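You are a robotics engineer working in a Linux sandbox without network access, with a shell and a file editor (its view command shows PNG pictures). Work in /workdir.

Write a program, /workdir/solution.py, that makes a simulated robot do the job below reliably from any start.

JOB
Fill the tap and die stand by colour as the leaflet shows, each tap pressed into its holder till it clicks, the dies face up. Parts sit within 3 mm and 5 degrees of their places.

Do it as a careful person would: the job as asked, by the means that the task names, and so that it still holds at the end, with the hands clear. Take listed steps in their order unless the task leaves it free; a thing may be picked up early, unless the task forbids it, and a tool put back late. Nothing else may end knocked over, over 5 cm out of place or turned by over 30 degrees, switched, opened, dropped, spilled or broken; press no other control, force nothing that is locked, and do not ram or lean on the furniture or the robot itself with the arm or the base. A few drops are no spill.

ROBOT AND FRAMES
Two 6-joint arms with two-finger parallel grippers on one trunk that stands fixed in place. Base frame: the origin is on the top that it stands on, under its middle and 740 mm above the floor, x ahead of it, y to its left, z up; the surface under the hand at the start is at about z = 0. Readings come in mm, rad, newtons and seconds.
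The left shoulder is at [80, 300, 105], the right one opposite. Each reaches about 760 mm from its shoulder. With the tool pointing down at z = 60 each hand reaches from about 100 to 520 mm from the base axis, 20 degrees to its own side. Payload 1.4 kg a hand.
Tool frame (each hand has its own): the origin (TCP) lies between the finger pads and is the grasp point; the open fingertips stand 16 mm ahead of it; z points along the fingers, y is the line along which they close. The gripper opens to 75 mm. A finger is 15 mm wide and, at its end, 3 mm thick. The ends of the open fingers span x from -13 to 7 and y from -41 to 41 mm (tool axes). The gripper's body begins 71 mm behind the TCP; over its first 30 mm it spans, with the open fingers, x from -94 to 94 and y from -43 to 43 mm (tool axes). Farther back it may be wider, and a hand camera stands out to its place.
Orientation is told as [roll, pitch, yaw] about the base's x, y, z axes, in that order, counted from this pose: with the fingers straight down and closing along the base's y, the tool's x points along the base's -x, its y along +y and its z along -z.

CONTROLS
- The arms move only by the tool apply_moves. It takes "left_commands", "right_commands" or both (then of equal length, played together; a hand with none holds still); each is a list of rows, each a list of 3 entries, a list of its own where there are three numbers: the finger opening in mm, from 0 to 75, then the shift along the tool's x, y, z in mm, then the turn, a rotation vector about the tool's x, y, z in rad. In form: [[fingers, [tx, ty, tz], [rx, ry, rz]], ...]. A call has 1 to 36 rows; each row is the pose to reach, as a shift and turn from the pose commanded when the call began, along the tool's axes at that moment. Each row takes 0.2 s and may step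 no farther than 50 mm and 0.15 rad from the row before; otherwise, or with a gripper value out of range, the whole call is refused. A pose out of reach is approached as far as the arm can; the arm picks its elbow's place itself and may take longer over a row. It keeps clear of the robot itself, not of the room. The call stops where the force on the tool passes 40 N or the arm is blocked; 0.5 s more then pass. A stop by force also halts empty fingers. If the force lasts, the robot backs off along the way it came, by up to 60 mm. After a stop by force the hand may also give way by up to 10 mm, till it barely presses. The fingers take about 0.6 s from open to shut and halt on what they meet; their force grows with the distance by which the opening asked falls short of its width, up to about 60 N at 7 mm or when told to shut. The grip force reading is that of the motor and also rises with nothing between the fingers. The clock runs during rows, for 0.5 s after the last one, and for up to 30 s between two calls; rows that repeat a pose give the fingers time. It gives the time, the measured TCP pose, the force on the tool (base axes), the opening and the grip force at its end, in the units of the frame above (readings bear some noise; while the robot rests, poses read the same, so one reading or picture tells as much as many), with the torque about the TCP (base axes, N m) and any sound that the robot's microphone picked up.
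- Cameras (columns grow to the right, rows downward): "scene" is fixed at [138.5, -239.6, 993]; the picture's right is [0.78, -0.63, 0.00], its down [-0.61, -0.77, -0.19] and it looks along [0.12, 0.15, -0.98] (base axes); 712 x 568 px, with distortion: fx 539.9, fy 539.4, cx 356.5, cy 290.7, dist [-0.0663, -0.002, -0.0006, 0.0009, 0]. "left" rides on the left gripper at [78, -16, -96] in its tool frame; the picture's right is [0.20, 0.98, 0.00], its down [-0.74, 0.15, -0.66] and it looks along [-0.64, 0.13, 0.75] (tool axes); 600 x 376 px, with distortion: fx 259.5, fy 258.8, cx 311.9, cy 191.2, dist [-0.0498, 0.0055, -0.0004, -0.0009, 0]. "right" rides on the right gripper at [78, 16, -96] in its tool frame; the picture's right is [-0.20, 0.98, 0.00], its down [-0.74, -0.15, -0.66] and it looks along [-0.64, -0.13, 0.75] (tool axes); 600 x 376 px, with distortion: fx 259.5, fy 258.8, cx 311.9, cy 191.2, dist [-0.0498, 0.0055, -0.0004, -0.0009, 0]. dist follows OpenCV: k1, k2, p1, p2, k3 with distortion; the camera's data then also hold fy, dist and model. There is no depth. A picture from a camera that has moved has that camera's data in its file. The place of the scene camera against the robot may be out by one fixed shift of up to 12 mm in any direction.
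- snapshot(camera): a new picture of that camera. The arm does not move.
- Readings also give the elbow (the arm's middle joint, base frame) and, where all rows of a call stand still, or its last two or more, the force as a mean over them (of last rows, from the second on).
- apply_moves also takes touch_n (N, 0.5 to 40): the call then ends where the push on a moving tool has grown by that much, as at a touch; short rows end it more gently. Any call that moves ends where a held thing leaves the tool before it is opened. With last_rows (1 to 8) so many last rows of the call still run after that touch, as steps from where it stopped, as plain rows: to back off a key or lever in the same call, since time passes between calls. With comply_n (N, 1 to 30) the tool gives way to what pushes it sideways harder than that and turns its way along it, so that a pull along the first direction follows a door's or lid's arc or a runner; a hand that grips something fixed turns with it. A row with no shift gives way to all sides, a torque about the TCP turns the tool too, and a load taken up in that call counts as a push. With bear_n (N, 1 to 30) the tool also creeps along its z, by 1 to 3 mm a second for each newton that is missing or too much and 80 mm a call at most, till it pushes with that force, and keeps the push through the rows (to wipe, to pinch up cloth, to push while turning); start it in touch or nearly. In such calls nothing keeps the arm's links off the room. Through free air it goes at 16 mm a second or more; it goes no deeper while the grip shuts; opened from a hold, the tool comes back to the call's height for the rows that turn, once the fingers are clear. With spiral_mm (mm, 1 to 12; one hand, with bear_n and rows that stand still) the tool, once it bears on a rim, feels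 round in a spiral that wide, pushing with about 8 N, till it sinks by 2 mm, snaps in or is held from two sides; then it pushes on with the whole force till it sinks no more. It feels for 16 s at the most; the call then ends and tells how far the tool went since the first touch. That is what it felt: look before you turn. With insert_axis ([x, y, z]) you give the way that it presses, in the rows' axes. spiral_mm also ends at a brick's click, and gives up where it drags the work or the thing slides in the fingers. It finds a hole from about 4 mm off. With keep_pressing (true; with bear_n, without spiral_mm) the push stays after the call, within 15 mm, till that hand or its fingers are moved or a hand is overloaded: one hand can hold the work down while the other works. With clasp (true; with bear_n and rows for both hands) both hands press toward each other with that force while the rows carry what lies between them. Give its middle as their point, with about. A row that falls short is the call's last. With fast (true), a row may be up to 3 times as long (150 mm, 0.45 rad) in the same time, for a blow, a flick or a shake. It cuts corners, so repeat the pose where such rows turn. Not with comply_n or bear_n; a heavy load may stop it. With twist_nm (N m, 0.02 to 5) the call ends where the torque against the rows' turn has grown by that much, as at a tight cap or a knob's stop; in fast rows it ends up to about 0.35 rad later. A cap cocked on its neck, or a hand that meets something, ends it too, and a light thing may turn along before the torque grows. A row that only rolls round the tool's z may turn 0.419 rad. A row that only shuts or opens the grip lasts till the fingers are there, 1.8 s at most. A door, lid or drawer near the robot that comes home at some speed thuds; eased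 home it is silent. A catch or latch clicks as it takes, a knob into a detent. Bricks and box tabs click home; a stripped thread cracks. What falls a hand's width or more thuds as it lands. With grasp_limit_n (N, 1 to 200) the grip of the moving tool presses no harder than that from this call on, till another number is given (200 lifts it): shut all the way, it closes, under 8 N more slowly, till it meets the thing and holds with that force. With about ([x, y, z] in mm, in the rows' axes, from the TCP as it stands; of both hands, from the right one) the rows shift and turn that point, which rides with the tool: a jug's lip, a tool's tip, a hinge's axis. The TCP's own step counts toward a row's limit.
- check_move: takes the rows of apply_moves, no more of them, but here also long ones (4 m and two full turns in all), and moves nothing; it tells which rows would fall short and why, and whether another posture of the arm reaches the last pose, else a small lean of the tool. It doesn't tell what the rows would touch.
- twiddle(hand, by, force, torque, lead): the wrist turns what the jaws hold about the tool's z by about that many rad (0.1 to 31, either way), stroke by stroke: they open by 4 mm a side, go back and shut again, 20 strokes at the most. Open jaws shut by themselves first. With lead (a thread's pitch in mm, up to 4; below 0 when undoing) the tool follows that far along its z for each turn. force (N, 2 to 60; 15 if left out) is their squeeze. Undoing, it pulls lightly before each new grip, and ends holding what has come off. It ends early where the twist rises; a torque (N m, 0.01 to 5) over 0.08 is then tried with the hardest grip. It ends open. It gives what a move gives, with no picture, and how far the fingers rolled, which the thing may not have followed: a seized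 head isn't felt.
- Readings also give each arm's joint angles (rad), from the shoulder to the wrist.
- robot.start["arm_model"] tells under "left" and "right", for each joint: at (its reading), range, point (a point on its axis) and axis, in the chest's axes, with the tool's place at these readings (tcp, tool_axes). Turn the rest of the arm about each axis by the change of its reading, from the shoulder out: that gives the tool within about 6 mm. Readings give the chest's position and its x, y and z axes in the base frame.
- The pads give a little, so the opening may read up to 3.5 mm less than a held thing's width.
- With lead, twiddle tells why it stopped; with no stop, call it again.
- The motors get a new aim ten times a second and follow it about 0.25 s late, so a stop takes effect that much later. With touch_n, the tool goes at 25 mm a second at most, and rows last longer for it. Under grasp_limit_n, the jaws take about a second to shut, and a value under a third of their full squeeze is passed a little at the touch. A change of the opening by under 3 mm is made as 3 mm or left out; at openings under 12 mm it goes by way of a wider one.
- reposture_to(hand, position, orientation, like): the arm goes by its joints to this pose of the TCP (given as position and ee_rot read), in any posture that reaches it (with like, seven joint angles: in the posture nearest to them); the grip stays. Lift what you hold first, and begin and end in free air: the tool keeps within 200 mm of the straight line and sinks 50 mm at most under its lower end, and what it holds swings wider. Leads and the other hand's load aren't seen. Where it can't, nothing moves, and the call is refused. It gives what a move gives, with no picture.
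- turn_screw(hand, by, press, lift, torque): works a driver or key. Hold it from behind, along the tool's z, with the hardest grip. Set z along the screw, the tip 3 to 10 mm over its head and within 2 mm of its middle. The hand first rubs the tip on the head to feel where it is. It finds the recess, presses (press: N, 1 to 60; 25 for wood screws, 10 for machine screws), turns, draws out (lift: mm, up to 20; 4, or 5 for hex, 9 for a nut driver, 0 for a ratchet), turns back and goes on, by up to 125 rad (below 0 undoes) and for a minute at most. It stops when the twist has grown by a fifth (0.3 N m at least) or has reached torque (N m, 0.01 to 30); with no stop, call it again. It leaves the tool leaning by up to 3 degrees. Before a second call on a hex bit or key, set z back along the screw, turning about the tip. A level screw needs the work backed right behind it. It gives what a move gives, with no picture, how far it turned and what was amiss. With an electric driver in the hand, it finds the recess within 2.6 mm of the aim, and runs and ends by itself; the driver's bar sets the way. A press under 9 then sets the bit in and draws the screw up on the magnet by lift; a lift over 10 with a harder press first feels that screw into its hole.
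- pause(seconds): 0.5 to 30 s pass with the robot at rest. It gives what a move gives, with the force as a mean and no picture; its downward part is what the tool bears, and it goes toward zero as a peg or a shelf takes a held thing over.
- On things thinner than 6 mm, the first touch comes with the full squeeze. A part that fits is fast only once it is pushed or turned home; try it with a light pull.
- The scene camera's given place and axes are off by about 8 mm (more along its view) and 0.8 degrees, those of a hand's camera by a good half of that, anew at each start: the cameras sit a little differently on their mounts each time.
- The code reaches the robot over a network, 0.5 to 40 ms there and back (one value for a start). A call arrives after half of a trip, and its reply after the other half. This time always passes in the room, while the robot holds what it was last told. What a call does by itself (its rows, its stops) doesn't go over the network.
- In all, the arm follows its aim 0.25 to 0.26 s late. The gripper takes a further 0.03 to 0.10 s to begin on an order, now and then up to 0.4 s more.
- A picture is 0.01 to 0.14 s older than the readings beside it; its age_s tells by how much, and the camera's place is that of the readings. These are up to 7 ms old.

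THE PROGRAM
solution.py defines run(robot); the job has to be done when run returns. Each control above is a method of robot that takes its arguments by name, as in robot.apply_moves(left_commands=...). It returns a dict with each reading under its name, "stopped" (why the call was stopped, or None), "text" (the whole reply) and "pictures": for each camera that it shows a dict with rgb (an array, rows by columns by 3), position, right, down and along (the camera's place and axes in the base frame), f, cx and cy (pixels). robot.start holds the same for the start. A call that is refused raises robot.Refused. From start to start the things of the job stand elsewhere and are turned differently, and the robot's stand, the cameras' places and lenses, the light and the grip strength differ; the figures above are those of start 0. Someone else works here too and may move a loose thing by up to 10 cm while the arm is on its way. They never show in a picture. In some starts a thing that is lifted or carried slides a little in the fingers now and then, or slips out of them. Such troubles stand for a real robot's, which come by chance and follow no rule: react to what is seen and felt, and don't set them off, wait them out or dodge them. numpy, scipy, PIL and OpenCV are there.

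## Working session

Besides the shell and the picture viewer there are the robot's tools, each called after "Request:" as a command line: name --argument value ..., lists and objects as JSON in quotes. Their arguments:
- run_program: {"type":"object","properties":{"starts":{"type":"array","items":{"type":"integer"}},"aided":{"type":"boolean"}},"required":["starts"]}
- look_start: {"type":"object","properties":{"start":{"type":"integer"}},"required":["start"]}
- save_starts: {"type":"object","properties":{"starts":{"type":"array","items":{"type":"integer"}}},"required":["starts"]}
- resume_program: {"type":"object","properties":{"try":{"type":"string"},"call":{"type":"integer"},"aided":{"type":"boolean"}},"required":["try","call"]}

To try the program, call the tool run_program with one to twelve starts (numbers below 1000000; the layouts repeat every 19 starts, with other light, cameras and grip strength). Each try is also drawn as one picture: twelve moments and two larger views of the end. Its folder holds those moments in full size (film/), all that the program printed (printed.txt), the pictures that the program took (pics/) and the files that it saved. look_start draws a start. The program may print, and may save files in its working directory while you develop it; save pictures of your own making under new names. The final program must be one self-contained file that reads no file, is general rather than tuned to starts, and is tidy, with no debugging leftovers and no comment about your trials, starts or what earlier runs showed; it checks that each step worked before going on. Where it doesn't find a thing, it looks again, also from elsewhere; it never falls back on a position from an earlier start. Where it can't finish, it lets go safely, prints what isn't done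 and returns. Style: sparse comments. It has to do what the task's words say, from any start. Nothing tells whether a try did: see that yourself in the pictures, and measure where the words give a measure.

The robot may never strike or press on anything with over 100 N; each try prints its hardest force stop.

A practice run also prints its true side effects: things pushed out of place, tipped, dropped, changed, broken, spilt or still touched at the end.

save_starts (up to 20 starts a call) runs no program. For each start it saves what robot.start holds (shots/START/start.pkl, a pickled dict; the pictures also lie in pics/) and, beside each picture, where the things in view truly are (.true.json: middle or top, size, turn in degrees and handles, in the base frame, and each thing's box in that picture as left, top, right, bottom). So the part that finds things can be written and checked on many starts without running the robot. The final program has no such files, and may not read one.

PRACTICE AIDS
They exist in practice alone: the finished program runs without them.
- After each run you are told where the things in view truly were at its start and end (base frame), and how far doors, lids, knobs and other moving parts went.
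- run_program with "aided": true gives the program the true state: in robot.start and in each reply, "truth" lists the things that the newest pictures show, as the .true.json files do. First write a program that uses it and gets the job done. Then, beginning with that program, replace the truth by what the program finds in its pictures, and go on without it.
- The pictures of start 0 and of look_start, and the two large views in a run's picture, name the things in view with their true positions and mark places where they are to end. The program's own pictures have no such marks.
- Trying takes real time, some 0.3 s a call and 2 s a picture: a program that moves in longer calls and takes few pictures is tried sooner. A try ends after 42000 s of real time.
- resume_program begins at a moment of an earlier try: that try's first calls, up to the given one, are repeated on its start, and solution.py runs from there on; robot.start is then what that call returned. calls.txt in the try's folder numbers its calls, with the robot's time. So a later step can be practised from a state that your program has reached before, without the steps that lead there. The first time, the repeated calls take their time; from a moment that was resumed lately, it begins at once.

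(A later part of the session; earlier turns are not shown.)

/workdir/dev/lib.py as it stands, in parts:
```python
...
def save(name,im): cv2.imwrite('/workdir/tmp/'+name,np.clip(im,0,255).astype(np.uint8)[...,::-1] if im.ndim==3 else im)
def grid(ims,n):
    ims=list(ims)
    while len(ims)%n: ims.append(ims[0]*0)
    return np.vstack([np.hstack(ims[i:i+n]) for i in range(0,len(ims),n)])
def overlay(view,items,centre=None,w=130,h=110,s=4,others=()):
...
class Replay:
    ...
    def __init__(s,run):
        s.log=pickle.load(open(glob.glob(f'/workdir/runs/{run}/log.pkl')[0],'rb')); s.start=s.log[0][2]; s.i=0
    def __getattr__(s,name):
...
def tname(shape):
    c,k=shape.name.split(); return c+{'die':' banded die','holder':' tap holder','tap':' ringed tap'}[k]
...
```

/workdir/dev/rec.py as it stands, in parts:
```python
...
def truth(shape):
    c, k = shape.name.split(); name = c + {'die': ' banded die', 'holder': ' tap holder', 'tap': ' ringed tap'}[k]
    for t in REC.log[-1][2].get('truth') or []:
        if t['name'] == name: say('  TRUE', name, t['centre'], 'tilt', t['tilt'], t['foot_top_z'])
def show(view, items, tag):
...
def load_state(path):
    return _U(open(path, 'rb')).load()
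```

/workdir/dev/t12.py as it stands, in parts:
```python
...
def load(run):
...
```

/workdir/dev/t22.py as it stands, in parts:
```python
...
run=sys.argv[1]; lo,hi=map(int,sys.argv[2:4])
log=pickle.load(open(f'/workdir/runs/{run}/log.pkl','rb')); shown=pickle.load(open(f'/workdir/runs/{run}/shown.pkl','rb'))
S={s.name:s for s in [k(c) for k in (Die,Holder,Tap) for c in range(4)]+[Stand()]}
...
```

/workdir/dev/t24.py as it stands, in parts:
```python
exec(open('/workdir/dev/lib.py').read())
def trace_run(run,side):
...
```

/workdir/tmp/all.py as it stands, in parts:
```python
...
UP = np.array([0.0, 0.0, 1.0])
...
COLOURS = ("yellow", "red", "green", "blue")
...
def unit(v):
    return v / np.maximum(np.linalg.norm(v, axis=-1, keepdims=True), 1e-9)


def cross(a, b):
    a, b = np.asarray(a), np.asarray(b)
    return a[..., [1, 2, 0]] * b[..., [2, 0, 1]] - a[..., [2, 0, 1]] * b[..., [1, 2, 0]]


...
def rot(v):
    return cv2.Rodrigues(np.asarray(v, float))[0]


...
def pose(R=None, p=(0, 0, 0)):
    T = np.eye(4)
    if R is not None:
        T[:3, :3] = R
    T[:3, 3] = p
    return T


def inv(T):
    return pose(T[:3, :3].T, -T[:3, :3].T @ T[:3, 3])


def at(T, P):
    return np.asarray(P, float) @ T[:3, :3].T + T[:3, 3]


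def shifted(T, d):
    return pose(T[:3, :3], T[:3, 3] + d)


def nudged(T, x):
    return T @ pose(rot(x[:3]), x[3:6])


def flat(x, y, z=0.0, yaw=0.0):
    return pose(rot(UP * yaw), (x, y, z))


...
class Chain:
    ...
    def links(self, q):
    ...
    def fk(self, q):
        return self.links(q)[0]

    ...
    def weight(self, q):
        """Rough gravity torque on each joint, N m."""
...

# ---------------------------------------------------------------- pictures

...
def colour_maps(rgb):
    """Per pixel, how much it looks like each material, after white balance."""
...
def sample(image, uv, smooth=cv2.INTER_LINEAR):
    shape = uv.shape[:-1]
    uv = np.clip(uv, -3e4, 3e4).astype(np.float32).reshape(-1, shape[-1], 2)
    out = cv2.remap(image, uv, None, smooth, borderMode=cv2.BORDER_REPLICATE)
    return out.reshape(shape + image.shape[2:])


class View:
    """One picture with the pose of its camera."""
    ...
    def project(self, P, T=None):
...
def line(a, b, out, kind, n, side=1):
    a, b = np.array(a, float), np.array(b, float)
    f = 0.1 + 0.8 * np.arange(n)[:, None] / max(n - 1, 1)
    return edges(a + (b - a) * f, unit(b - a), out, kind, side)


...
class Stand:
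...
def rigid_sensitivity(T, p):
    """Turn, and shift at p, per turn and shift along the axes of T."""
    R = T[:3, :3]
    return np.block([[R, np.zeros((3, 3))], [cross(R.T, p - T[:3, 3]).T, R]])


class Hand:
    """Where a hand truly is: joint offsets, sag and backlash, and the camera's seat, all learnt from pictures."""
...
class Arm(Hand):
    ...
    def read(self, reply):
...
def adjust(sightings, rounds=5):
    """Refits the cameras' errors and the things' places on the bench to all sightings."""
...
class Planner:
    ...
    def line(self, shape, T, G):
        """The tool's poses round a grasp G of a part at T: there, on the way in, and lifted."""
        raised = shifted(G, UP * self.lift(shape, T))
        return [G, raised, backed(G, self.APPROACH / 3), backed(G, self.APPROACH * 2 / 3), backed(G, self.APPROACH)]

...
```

```bash
cd /workdir && cat > dev/t25.py <<'EOF'
exec(open('/workdir/dev/lib.py').read())
S={s.name:s for s in [k(c) for k in (Die,Holder,Tap) for c in range(4)]+[Stand()]}
acc={}
for run in sys.argv[1:]:
    log=pickle.load(open(f'/workdir/runs/{run}/log.pkl','rb')); shown=pickle.load(open(f'/workdir/runs/{run}/shown.pkl','rb'))
    for n,tag,T,items in shown:
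        if tag!='seat' or 'tap' not in items[0][0]: continue
        v=View(list(log[n][2]['pictures'].values())[0]); v.T=T
        tr={t['name']:t for t in log[n][2]['truth']}
        tap,Tt=S[items[0][0]],items[0][1]; hol,Th=S[items[2][0]],items[2][1]
        t,h=tr[tname(tap)],tr[tname(hol)]
        if t['tilt']>1 or t['foot_top_z'][0]<52: continue
        c=at(Th,UP*23)+np.array(t['centre'])-h['centre']; ax=Tt[:3,2]
        foot=c-ax*tap.height/2
        f=unit((v.eye-foot)*(1,1,0)); l=cross(UP,f)
        z=np.arange(70,-6,-0.125); y=np.arange(-12,12,0.125)
        r=tap.shank
        P=foot+z[:,None,None]*ax+y[None,:,None]*l+np.sqrt(np.maximum(r*r-y*y,0))[None,:,None]*f
        acc.setdefault(tap.colour,[]).append(sample(np.asarray(list(log[n][2]['pictures'].values())[0]['rgb'],np.float32),v.project(P),cv2.INTER_CUBIC))
ims=[]
for c in sorted(acc):
    for im in (np.mean(acc[c],0),acc[c][0]):
        im=np.clip(im,0,255).astype(np.uint8).copy()
        for zz in range(-5,70,5):
            cv2.line(im,(0,int((70-zz)*8)),(12 if zz%10 else 24,int((70-zz)*8)),(255,0,255),1)
            if zz%10==0: cv2.putText(im,str(zz),(0,int((70-zz)*8)-2),0,0.4,(255,255,255))
        ims.append(im)
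    m=colour_maps(np.mean(acc[c],0).astype(np.float32))
    prof=np.mean(acc[c],0)[:,80:112].mean(1); chroma=prof.max(1)-prof.min(1); ring=(z>40)&(z<62)
    half=(chroma[ring].max()+np.median(chroma[(z>30)&(z<42)]))/2; zz=z[ring][chroma[ring]>half]
    print(COLOURS[c],len(acc[c]),'ring',zz.min(),zz.max())
save('a.png',cv2.resize(np.hstack(ims),None,fx=1.25,fy=1.25))
EOF
export OMP_NUM_THREADS=1 OPENBLAS_NUM_THREADS=1; python3 dev/t25.py 011_start95 010_start95
```

```text
yellow 23 ring 47.25 52.875
red 5 ring 46.375 52.125
green 6 ring 48.375 53.875
blue 5 ring 49.0 54.5
```

View /workdir/tmp/a.png

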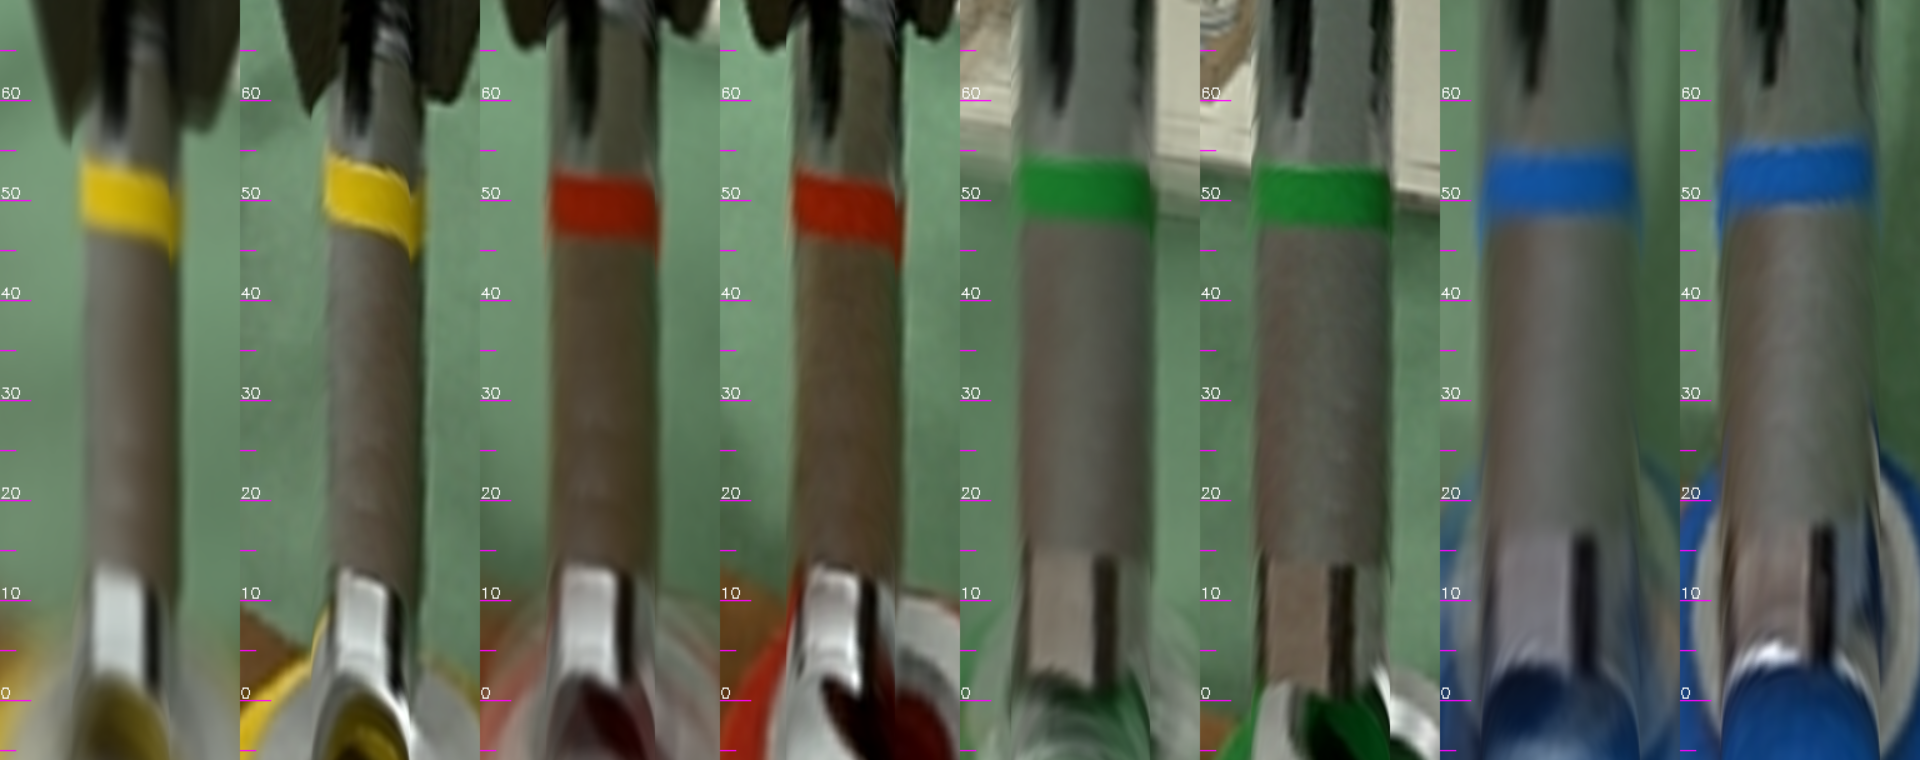

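```bash
cd /workdir && cat > dev/t26.py <<'EOF'
exec(open('/workdir/dev/lib.py').read()); exec(open('/workdir/dev/rec.py').read())
job=load_state(sys.argv[1]); b=job.bench
adjust(b.sightings,2)
np.set_printoptions(formatter={'float':lambda x:'%5.1f'%x})
for arm in b.arms:
    print(arm.side,'x',arm.x*([1e3]*16+[1]*3))
    last=None
    for s in b.sightings:
        if s.source is arm:
            q=s.state[0]
            if last is None or np.abs(q-last).max()>0.12:
                same=[t for t in b.sightings if t.source is arm and t.state is s.state]
                print(' q',np.degrees(q).round().astype(int),' '.join('%s %s e%.0f'%(t.thing.shape.name[0]+t.thing.shape.name.split()[-1][0],(t.thing.T[:3,:3]@t.miss[3:]),t.error) for t in same[:4]))
                last=q
EOF
export OMP_NUM_THREADS=1 OPENBLAS_NUM_THREADS=1; python3 dev/t26.py runs/010_start95/state_509.pkl | cut -c1-170
```

```text
right x [ -8.7 -24.8  19.8  -9.8 -12.9 -11.8   0.0   1.6   5.7   4.3 -14.9   0.1   1.8  -5.7   6.6   4.6  -2.3  -4.2   2.3]
 q [ 0 -1 95 72 90  0] ss [  0.2  -0.4   0.0] e2 yd [  0.9   0.1  -0.1] e1 yh [ -0.1   0.8   1.7] e1 rh [  1.3  -0.5   0.4] e2
 q [ -1 -12 104  84  93  44] ss [ -0.9  -0.9  -2.1] e5 yh [ -0.4   0.1   0.5] e0 rh [ -0.3   0.2  -0.7] e1 bh [ -0.0  -0.4   0.4] e1
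 q [ 10 -14 111  87  90   0] ss [ -0.1  -0.7  -0.3] e2 gd [  0.3   1.4  -1.0] e1 yh [ -0.3   0.5   0.9] e0 rh [  2.3  -0.3  -0.8] e1
 q [ 30 -14 101  72  89   0] ss [  0.2  -0.5  -1.2] e3 rd [ -1.2  -0.7   1.6] e2 gd [ -0.7   0.3   1.0] e1 bd [ -1.9  -2.4   2.4] e2
 q [ 62 -13 105  85  88 -43] ss [  0.9  -0.1  -1.2] e5 yd [  2.1   0.1   0.4] e2 rd [  0.7   5.0   2.7] e6 gd [  2.5   3.3   2.2] e5
 q [55 -7 95 72 90  0] ss [  0.9  -1.1  -1.8] e6 yd [ -2.3  -0.7   0.4] e1 rd [ -0.6   1.7   0.7] e2 bd [ -1.2  -1.5   2.1] e2
 q [ 15   4  86  79  78 -48] ss [ -0.8  -0.4  -1.0] e3 yd [ -1.8  -1.0  -0.7] e2 rd [ -0.6   1.7  -0.6] e0 bd [ -2.0   1.8  -0.9] e2
 q [-15  -8 120  58  89 -10] ss [ -0.1  -0.4  -3.6] e7 yh [ -0.5   0.9  -0.3] e1
 q [-15  -6 125  51  89 -11] yh [  0.1   1.4  -0.1] e2
 q [ 70 -11 122  60  91   0] ss [  1.4   0.2  -1.2] e7 yh [  0.4  -1.0   3.6] e4
 q [ 71  -9 128  52  91   1] ss [ -0.9   1.5  -2.0] e8 yh [ -0.8  -0.1   3.1] e4
 q [36 37 65 69 92  1] ss [  0.5  -0.3  -0.3] e3 rh [  1.3  -0.9  -0.9] e1 yt [ -0.1  -1.4   0.1] e1 bt [ -0.3  -0.9   1.8] e2
 q [14 31 76 53 91  1] rh [  0.5  -0.2  -0.2] e1 bh [  0.6  -0.5   0.2] e1
 q [14 35 79 46 91  0] rh [  0.4   0.5  -0.3] e1 bh [ -0.0   0.7  -0.1] e1
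 q [ 28  18  95  47  86 -11] ss [ -0.4   1.0   0.4] e4 yt [ -1.0  -0.7   0.8] e1 gt [  0.8   3.2   0.8] e2
 q [ 28  18 101  40  87 -10] yt [ -1.3  -4.8   0.1] e2
 q [ 27  13  98  47  87 -10] ss [ -0.0   0.1   0.1] e3 yt [ -0.4  -1.8   0.4] e1 bt [ -0.2   1.9   1.0] e2
 q [ 51 -21 131  70  91 -46] ss [  1.0   0.3  -0.5] e5 gh [  0.7  -0.3   0.3] e1
 q [ 51 -19 137  63  91 -46] ss [  1.1   1.6  -0.7] e5 gh [  0.7   1.1   0.4] e2
 q [14 28 79 73 91 44] ss [ -1.4  -0.8   0.1] e4
 q [-3 26 82 52 91  1] bh [  0.2  -0.3  -0.8] e1
 q [-3 31 85 44 91  1] bh [  0.4   0.5  -0.5] e1
left x [ 14.7  -5.7  -2.2  -9.7  26.0  31.3   0.0   1.1   5.1  11.3   8.7   0.5   1.5   0.2   3.3   4.9   1.6  -0.7  -0.7]
 q [ 0 -2 96 72 90  0] yd [  0.9   1.7  -4.5] e5 gd [  2.0  -0.0  -5.0] e4 yt [ -2.3   5.8  -2.2] e7 gt [  0.1   1.7  -4.2] e5
 q [ -1 -12 104  84  93  44] gd [  1.9   1.2  -4.8] e4
 q [ 10 -14 111  87  90   0] rd [  1.7  -1.3  -2.6] e2 bd [  0.3  -0.2  -1.8] e2 rh [ -1.1  -1.8  -1.9] e3 rt [ -0.5   1.4  -2.2] e3
 q [ 30 -13 102  72  90   0] ss [ -0.6   0.5  -1.6] e4 yd [  1.1  -1.5  -2.4] e2 gd [  2.1  -0.9  -2.4] e1 rh [  1.0  -2.3  -2.8] e2
 q [ 62 -13 105  85  88 -43] rd [  1.9  -2.8  -3.3] e3 gd [  2.9  -2.6  -2.6] e3 bd [  0.2  -0.8   1.1] e2 rh [  1.6  -4.5  -0.3] e3
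 q [55 -8 96 72 90 -1] ss [  2.0   0.2   0.2] e4 yd [  2.5   0.1  -1.1] e1 gd [  4.9   0.1  -2.9] e2 yh [  3.5  -4.6  -0.9] e3
 q [ 16   5  86  78  77 -48] ss [ -1.4   1.0  -1.2] e4 gd [  0.7  -0.9  -2.3] e1 bd [ -0.8  -1.2  -1.6] e1 rh [  1.3  -3.9  -4.2] e3
 q [59 53 40 59 89 -2] ss [ -1.2  -0.3   0.2] e4 yh [ -1.7  -0.0   1.3] e3 rh [ -0.6  -0.9  -0.4] e1
 q [ 68 -17 134  41 102  26] ss [  3.3  -1.7   0.2] e3 bd [  1.2  -0.2   0.8] e2 rt [ -1.9   0.9  -1.2] e2
 q [ 66 -12 137  32 101  24] ss [  3.8  -2.3   0.8] e3 bd [  1.4  -0.4   1.1] e2 gh [  2.0  -4.2   1.0] e3 rt [ -2.2   1.0  -1.5] e2
 q [ 69  17 101  36  89  -2] ss [  1.3   0.7   1.6] e5 bd [  0.3   0.3   2.6] e3
 q [ 69   3 128   5  88  -2] gh [  0.9  -0.3   2.1] e3 bd [ -0.4   1.3   2.2] e3
 q [ 69  12 125  -2  89  -2] bd [ -0.5   0.6   2.5] e3
 q [ 57  65  23  53  61 -34] yh [ -4.9  -9.1  -0.9] e4 bh [ -1.8  -0.3  -0.9] e2
 q [ 56  71  15  55  59 -33] bh [ -0.1   2.4  -1.4] e3
 q [ 57  64  31  47  61 -33] bh [ -0.3  -1.7   1.2] e2
 q [ 54  51  47  45  59 -36] ss [ -0.4   0.7  -0.3] e5 yh [ -0.8  -0.6   1.0] e2 bh [ -0.0   0.9  -1.4] e2
```

```bash
cd /workdir && cat > dev/t27.py <<'EOF'
exec(open('/workdir/dev/lib.py').read()); exec(open('/workdir/dev/rec.py').read())
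from scipy.linalg import block_diag
np.set_printoptions(formatter={'float':lambda x:'%5.1f'%x})
base_terms=Hand.terms
REF=np.radians([25,15,90,60,90,0])
def trial(name,extra=None,sig=(),cart=False,loose=None):
    job=load_state(sys.argv[1]); b=job.bench; n=len(sig)
    class A(Arm):
        def tt(s,q,way): return np.c_[base_terms(s,q,way),extra(s,q,way)] if extra else base_terms(s,q,way)
        def true_joints(s,q,way): return q+s.tt(q,way)@np.r_[s.x[:13],s.x[19:19+n]]
        @property
        def mount(s): return nudged(s.seat,s.x[13:19])
        def offs(s,q):
            T,P,ax=s.chain.links(q); return np.array([UP,unit(P[2]-P[1]),unit(P[3]-P[2]),(1,0,0),(0,1,0)]).T
        def camera(s,state):
            T=s.chain.fk(s.true_joints(*state))@s.mount
            if cart:
                y=s.x[19+n:]; B=flat(*s.chain.base)
                T=B@pose(rot([y[0],y[1],0]))@inv(B)@shifted(T,s.offs(state[0])@y[2:])
            return T
        def sensitivity(s,state,p):
            T,points,axes=s.chain.links(s.true_joints(*state)); J=np.vstack([axes.T,cross(axes,p-points).T])@s.tt(*state)
            out=[J[:,:13],rigid_sensitivity(T@s.mount,p),J[:,13:]]
            if cart: out+=[rigid_sensitivity(flat(*s.chain.base),p)[:,:2],np.vstack([np.zeros((3,5)),s.offs(state[0])])]
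            return np.hstack(out)
    for a in b.arms:
        a.__class__=A; s=list(sig)+([0.005,0.005,2,2,2,2,2] if cart else [])
        a.x=np.r_[a.x,np.zeros(len(s))]; a.mean=np.r_[a.mean,np.zeros(len(s))]; a.info=block_diag(a.info,np.diag(1/np.square(s))) if s else a.info
        if loose: a.info[7,7]=1/loose**2
    for i in range(3): adjust(b.sightings,3)
    for a in b.arms:
        e=np.array([s.error for s in b.sightings if s.source is a]); z=np.array([s.miss[5] for s in b.sightings if s.source is a])
        print('%-10s'%name,a.side[0],'cost %.0f'%(16*np.log1p(e**2/16)).sum(),'zrms %.2f'%np.sqrt((z**2).mean()),a.x[6:13]*1e3,a.x[19:19+n]*1e3,a.x[19+n:]*([1e3,1e3,1,1,1,1,1] if cart else 1))
trial('base'); trial('loose j2',loose=0.01)
trial('scale',lambda s,q,w:np.diag(q-REF),[0.01]*6)
trial('sincos',lambda s,q,w:np.c_[np.diag(np.sin(q-REF)),np.diag(np.cos(q-REF)-1)],[0.01]*12)
trial('backlash',lambda s,q,w:np.diag(np.clip(s.chain.weight(q)/0.05-w,-1,1)),[0.004]*6)
trial('cart',cart=True)
trial('cart+scale',lambda s,q,w:np.diag(q-REF),[0.01]*6,cart=True)
EOF
export OMP_NUM_THREADS=1 OPENBLAS_NUM_THREADS=1; python3 dev/t27.py runs/010_start95/state_509.pkl | cut -c1-220
```

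```text
base       r cost 925 zrms 1.46 [  0.0   1.6   5.7   4.3 -14.9   0.1   1.8] [] []
base       l cost 802 zrms 1.68 [  0.0   1.1   5.1  11.3   8.7   0.5   1.5] [] []
loose j2   r cost 925 zrms 1.46 [  0.0   1.7   5.7   4.3 -14.8   0.1   1.8] [] []
loose j2   l cost 802 zrms 1.68 [  0.0   1.1   5.1  11.3   8.7   0.5   1.5] [] []
scale      r cost 905 zrms 1.50 [  0.0   0.4   7.5   2.7  -9.3   0.2   1.9] [  1.2  12.0   2.5   0.3   7.3   2.8] []
scale      l cost 717 zrms 1.15 [  0.0   3.4   3.7  11.5  -3.0   0.6   1.6] [  2.8  -7.4   8.8   0.8  -5.0  -2.1] []
sincos     r cost 893 zrms 1.47 [  0.0   0.8   9.6   2.5  -9.1   0.1   1.9] [  0.5   7.8   0.9   1.0   8.2   4.0  -0.8  -5.8 -10.4  -2.0   1.8  -7.7] []
sincos     l cost 696 zrms 1.14 [  0.0   1.7   7.5   9.3  -2.8   0.7   1.7] [ -0.7   5.7   9.4   1.4  -1.6  -2.0 -17.2  11.0   0.1  -3.9  -8.1  -0.2] []
backlash   r cost 915 zrms 1.45 [  0.0   1.6   5.9   2.2 -17.9   0.3   1.2] [  0.6  -0.4   0.4   1.7   0.6  -0.7] []
backlash   l cost 795 zrms 1.70 [  0.0   1.2   4.6  10.4  11.2   0.6   1.2] [  0.4  -0.1  -0.0   2.0  -0.2  -0.0] []
cart       r cost 555 zrms 1.18 [  0.0   1.2   4.6   3.6  -7.5  -0.1   1.6] [] [  2.0 -26.2   0.1   0.6   0.9   0.8  -0.6]
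cart       l cost 493 zrms 1.05 [  0.0   0.8   8.4   4.1   4.8   0.7   1.4] [] [  0.8 -18.5  -1.0   0.9   0.7  -1.0   0.8]
cart+scale r cost 541 zrms 1.18 [  0.0   0.6   5.4   1.2  -5.2  -0.1   1.7] [ -0.5   4.1  -0.7  -2.0   4.1   3.3] [  2.3 -26.4  -0.6   0.8   0.9   0.7  -0.2]
cart+scale l cost 487 zrms 1.03 [  0.0   1.0   8.5   5.6  -5.2   0.7   1.4] [  1.7   2.8   4.9   1.6  -5.2  -0.7] [  2.4 -16.6  -1.0   0.2  -0.5  -0.9   0.5]
```

```bash
cd /workdir && cat dev/t17.py; python3 - <<'EOF'
s=open('/workdir/dev/t27.py').read()
s=s.replace("job=load_state(sys.argv[1]); b=job.bench","b=load_state(PATH).bench if 'state' in PATH else pickle.load(open(PATH,'rb'))")
s=s.replace("[0.005,0.005,2,2,2,2,2]","[0.02,0.02,2,2,2,2,2]")
s=s[:s.index("trial('base')")]+'''
for PATH in sys.argv[1:]:
    print(PATH); trial('base'); trial('cart',cart=True)
'''
s=s.replace("    for a in b.arms:\n        e=","""    n_=int(''.join(c for c in PATH.split('/')[-1] if c.isdigit()))
    for a in b.arms:
        e=""").replace("a.x[6:13]*1e3,","a.x[:6]*1e3,a.x[6:13]*1e3,")
open('/workdir/dev/t27.py','w').write(s)
EOF
export OMP_NUM_THREADS=1 OPENBLAS_NUM_THREADS=1; python3 dev/t27.py runs/010_start95/state_509.pkl tmp/b{95,96,101,102,105,112}.pkl | cut -c1-220
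```

```text
from lib import *
def one(n):
    b=Bench(Replay(f'009_start{n}')); b.survey(); b.robot=None
    for a in b.arms: a.robot=None
    pickle.dump(b,open(f'/workdir/tmp/b{n}.pkl','wb'))
if __name__=='__main__':
    import multiprocessing as mp
    mp.Pool(2).map(one,[95,96,101,102,105,112])
runs/010_start95/state_509.pkl
base       r cost 925 zrms 1.46 [ -8.7 -24.8  19.8  -9.8 -12.9 -11.8] [  0.0   1.6   5.7   4.3 -14.9   0.1   1.8] [] []
base       l cost 802 zrms 1.68 [ 14.7  -5.7  -2.2  -9.7  26.0  31.3] [  0.0   1.1   5.1  11.3   8.7   0.5   1.5] [] []
cart       r cost 553 zrms 1.22 [ -9.3   7.5  19.0 -16.2 -16.4 -11.4] [  0.0   1.2   4.6   3.7  -5.3  -0.1   1.6] [] [  3.0 -28.5   0.0   0.5   1.0   0.8  -0.6]
cart       l cost 492 zrms 1.08 [ 11.3  10.1  -4.4  -9.6  22.5  35.3] [  0.0   0.8   8.4   4.1   5.2   0.7   1.4] [] [ -0.9 -20.1  -1.1   1.0   0.7  -1.0   0.8]
tmp/b95.pkl
base       r cost 347 zrms 1.33 [-10.24 -13.95   5.77  -5.63 -14.97 -14.78] [ 0.    0.94 -2.9  12.68 21.13 -0.05  1.98] [] []
base       l cost 251 zrms 1.21 [20.53 -4.4  -9.11 -0.42 25.73 43.11] [ 0.    1.51 12.71  1.37 16.84 -0.41  1.26] [] []
cart       r cost 132 zrms 1.33 [ -8.33  17.14   0.13  -7.15 -16.82 -10.49] [ 0.    0.3  -1.6   7.41 19.01 -0.17  1.42] [] [  2.37 -29.47  -0.26  -1.74   0.31   0.51  -1.73]
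cart       l cost 146 zrms 1.49 [ 21.24  20.01 -17.08  -2.94  23.75  43.55] [ 0.    0.56 12.19 -1.43 14.25 -0.52  1.26] [] [ -2.98 -20.56   0.85  -1.67  -0.24  -0.68   1.98]
tmp/b96.pkl
base       r cost 210 zrms 1.64 [ -8.08 -13.6    0.57 -16.01   3.08  54.6 ] [ 0.    2.08 -0.85  7.84  9.37 -0.18  1.1 ] [] []
base       l cost 219 zrms 1.68 [ 24.62   0.92 -10.52 -45.59   9.04  13.19] [ 0.    2.12  6.79  6.73 22.6  -0.46 -0.58] [] []
cart       r cost 120 zrms 1.72 [ -9.78   0.22   4.09 -23.36  -0.41  55.39] [ 0.    1.3  -0.18  4.52  4.62 -0.17  1.19] [] [  0.08 -19.52  -0.26  -0.45   0.31   0.53  -2.36]
cart       l cost 132 zrms 1.38 [ 21.6    5.54  -8.62 -46.85   2.88   8.96] [ 0.    1.08 13.34 -3.69 17.45 -0.34 -0.2 ] [] [  2.42 -15.56   0.18  -1.41   1.4   -0.33   2.55]
tmp/b101.pkl
base       r cost 192 zrms 1.27 [-12.92  -3.83 -15.27  -2.65 -22.1    0.54] [  0.     2.79 -10.76  16.91  -4.24  -0.09   1.15] [] []
base       l cost 193 zrms 0.83 [ 20.84  -4.87   3.55 -63.28 -22.36  32.15] [ 0.    2.35 21.33 -7.23  5.8   0.03  1.57] [] []
cart       r cost 117 zrms 1.15 [-16.02  17.21 -25.18   4.56 -27.25  -1.1 ] [ 0.    1.15 -2.63  6.06 -0.89 -0.16  1.17] [] [ -2.82 -21.12  -1.21  -2.01   0.21   1.58  -3.58]
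cart       l cost 99 zrms 2.69 [ 18.42  16.81 -23.24 -51.52 -25.86  30.49] [ 0.    0.36 15.19 -6.05  6.8   0.03  1.35] [] [  2.59 -17.77   0.57  -2.37   0.66  -1.62   3.28]
tmp/b102.pkl
base       r cost 217 zrms 1.33 [-10.51  -9.56   4.85  28.1  -36.62 -32.49] [ 0.    2.36  4.15  7.26  7.49 -0.07  1.55] [] []
base       l cost 264 zrms 1.87 [ 23.49   2.15  -6.37  17.13  14.86 -21.29] [ 0.    2.11  5.13  9.1   7.41 -0.39 -0.03] [] []
cart       r cost 110 zrms 1.34 [-10.33   9.85   7.78  18.89 -37.99 -31.44] [ 0.    1.57  0.53  8.13  5.7  -0.04  1.53] [] [  4.4  -23.17   0.44  -0.97   0.78   0.46  -1.68]
cart       l cost 200 zrms 1.49 [ 22.07  15.22 -10.24  18.09  12.47 -23.12] [ 0.    0.94  8.15  3.84  5.41 -0.36  0.11] [] [ -3.74 -19.74  -0.34  -2.47   0.83  -0.12   1.22]
tmp/b105.pkl
base       r cost 142 zrms 1.16 [  5.75 -16.92   9.68  27.71  22.09 -21.27] [ 0.    1.47 -2.12 12.55 -0.95 -0.12  1.73] [] []
base       l cost 170 zrms 0.92 [ 18.85   0.9   -7.64  36.64  -0.18 -13.82] [ 0.    0.89 19.39 -7.85  7.49 -0.34  1.63] [] []
cart       r cost 112 zrms 1.10 [  2.77  -3.27   3.03  30.04  21.06 -20.92] [ 0.    0.98 -1.75 11.03  1.54 -0.12  1.65] [] [  2.32 -12.41  -0.58  -1.43  -0.15  -0.34  -0.24]
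cart       l cost 134 zrms 1.08 [ 20.1   13.36  -3.47  29.68  -0.65 -13.23] [ 0.    0.49 19.33 -8.88  8.5  -0.36  1.36] [] [ -1.6  -15.83   1.1   -0.97   0.03   0.21   0.53]
tmp/b112.pkl
base       r cost 118 zrms 0.92 [  5.35 -12.06   0.33  19.26 -13.44 -48.52] [ 0.    1.99 -8.74 15.28 21.45  0.1   1.86] [] []
base       l cost 287 zrms 1.16 [11.23 -0.72 -2.45 39.11 -1.6   1.99] [ 0.    1.61 23.44 -6.88  8.88 -0.52  0.71] [] []
cart       r cost 85 zrms 0.99 [  3.32   3.18 -12.97  24.58 -14.58 -47.33] [ 0.    1.24 -7.79 12.43 19.16  0.08  1.73] [] [ 2.38 -9.54 -1.61 -0.68 -1.07  0.3  -1.95]
cart       l cost 224 zrms 1.48 [ 13.57  20.5  -11.91  35.57  -4.13   1.2 ] [ 0.    0.32 22.25 -7.94  7.55 -0.47  1.03] [] [ -1.6  -15.28   1.36  -1.15  -0.18   0.27   2.01]
```

```bash
cd /workdir && awk '$1>=41 && $1<=505' runs/010_start95/notes.txt | grep -E "stand " | awk '{printf "%s:%s/%s %s%s%s%s | ", $1,$3,$4,$5,$6,$7,$8} NR%4==0{print ""}' | head -20; cat > dev/t28.py <<'EOF'
exec(open('/workdir/dev/lib.py').read())
run=sys.argv[1]; calls=[int(a) for a in sys.argv[2:]]
log=pickle.load(open(f'/workdir/runs/{run}/log.pkl','rb')); shown=pickle.load(open(f'/workdir/runs/{run}/shown.pkl','rb'))
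S={s.name:s for s in [k(c) for k in (Die,Holder,Tap) for c in range(4)]+[Stand()]}
ims=[]
for c in calls:
    v=View(list(log[c][2]['pictures'].values())[0]); its=[]
    for n,tag,T,items in shown:
        if n==c: v.T=T; its+=[(S[a],b) for a,b in items]
    im=overlay(v,its,s=1).copy(); cv2.putText(im,str(c),(5,20),0,0.6,(255,255,0),2); ims.append(cv2.resize(im,(600,376)))
save('a.png',grid(ims,min(3,len(ims))))
EOF
export OMP_NUM_THREADS=1 OPENBLAS_NUM_THREADS=1; python3 dev/t28.py 010_start95 65 140 181 355 395 464
```

```text
56:0.6/115 [0.72.12.8] | 58:0.43/71 [0.0.0.] | 65:0.51/85 [-0.0.51.9] | 69:0.84/138 [-0.1-0.51.9] | 
71:0.83/145 [0.1-0.32.3] | 73:0.48/78 [0.0.0.] | 82:0.82/136 [0.10.32.2] | 91:0.82/136 [0.40.12.] | 
103:0.8/127 [-0.20.31.] | 120:0.99/164 [0.50.31.3] | 122:0.98/173 [1.41.10.5] | 131:0.97/169 [-0.1-0.20.8] | 
140:0.99/173 [0.0.10.6] | 149:0.99/170 [0.-0.10.4] | 165:1.0/113 [0.10.40.8] | 167:0.97/113 [0.30.0.] | 
176:0.99/131 [1.71.0.5] | 181:0.98/131 [1.50.41.3] | 188:0.98/131 [1.61.-0. | 190:1.0/114 [1.91.0.] | 
192:0.99/127 [0.20.10.7] | 201:0.98/133 [2.21.10.8] | 210:0.99/134 [0.5-0.21.1] | 215:0.99/135 [1.40.8-0.5] | 
249:0.0/0 [0.0.0.] | 250:0.0/0 [0.0.0.] | 259:0.0/0 [0.0.0.] | 268:0.0/0 [0.0.0.] | 
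280:0.0/0 [0.0.0.] | 281:0.0/0 [0.0.0.] | 283:0.0/0 [0.0.0.] | 292:0.0/0 [0.0.0.] | 
301:0.0/0 [0.0.0.] | 313:0.0/0 [0.0.0.] | 314:0.0/0 [0.0.0.] | 316:0.0/0 [0.0.0.] | 
325:0.0/0 [0.0.0.] | 330:0.0/0 [0.0.0.] | 334:0.0/0 [0.0.0.] | 336:0.0/0 [0.0.0.] | 
338:0.0/0 [0.0.0.] | 347:0.0/0 [0.0.0.] | 355:0.0/0 [0.0.0.] | 359:0.5/40 [0.0.0.] | 
393:0.98/80 [0.5-0.20.9] | 395:0.97/77 [-0.10.50.8] | 399:1.0/68 [0.6-0.20.6] | 403:0.98/59 [0.0.0.] | 
421:0.93/79 [-0.40.80.5] | 423:0.96/71 [-0.0.50.3] | 425:0.95/71 [0.0.4-0. | 434:0.95/70 [0.3-0.9-0.2] | 
440:0.95/62 [0.3-0.5-0.5] | 444:0.96/58 [0.0.0.] | 460:0.98/84 [-1.5-0.9-0.2] | 462:0.96/66 [-0.3-0.7-0.6] | 
464:0.94/71 [-0.2-0.5-0.3] | 468:0.85/57 [0.0.0.] | 473:0.85/52 [0.0.0.] | 490:0.9/27 [0.0.0.] | 
492:0.93/22 [0.0.0.] | 496:0.96/24 [0.0.0.] | 500:0.95/18 [0.0.0.] | 505:1.0/15 [0.0.0.] | 
```

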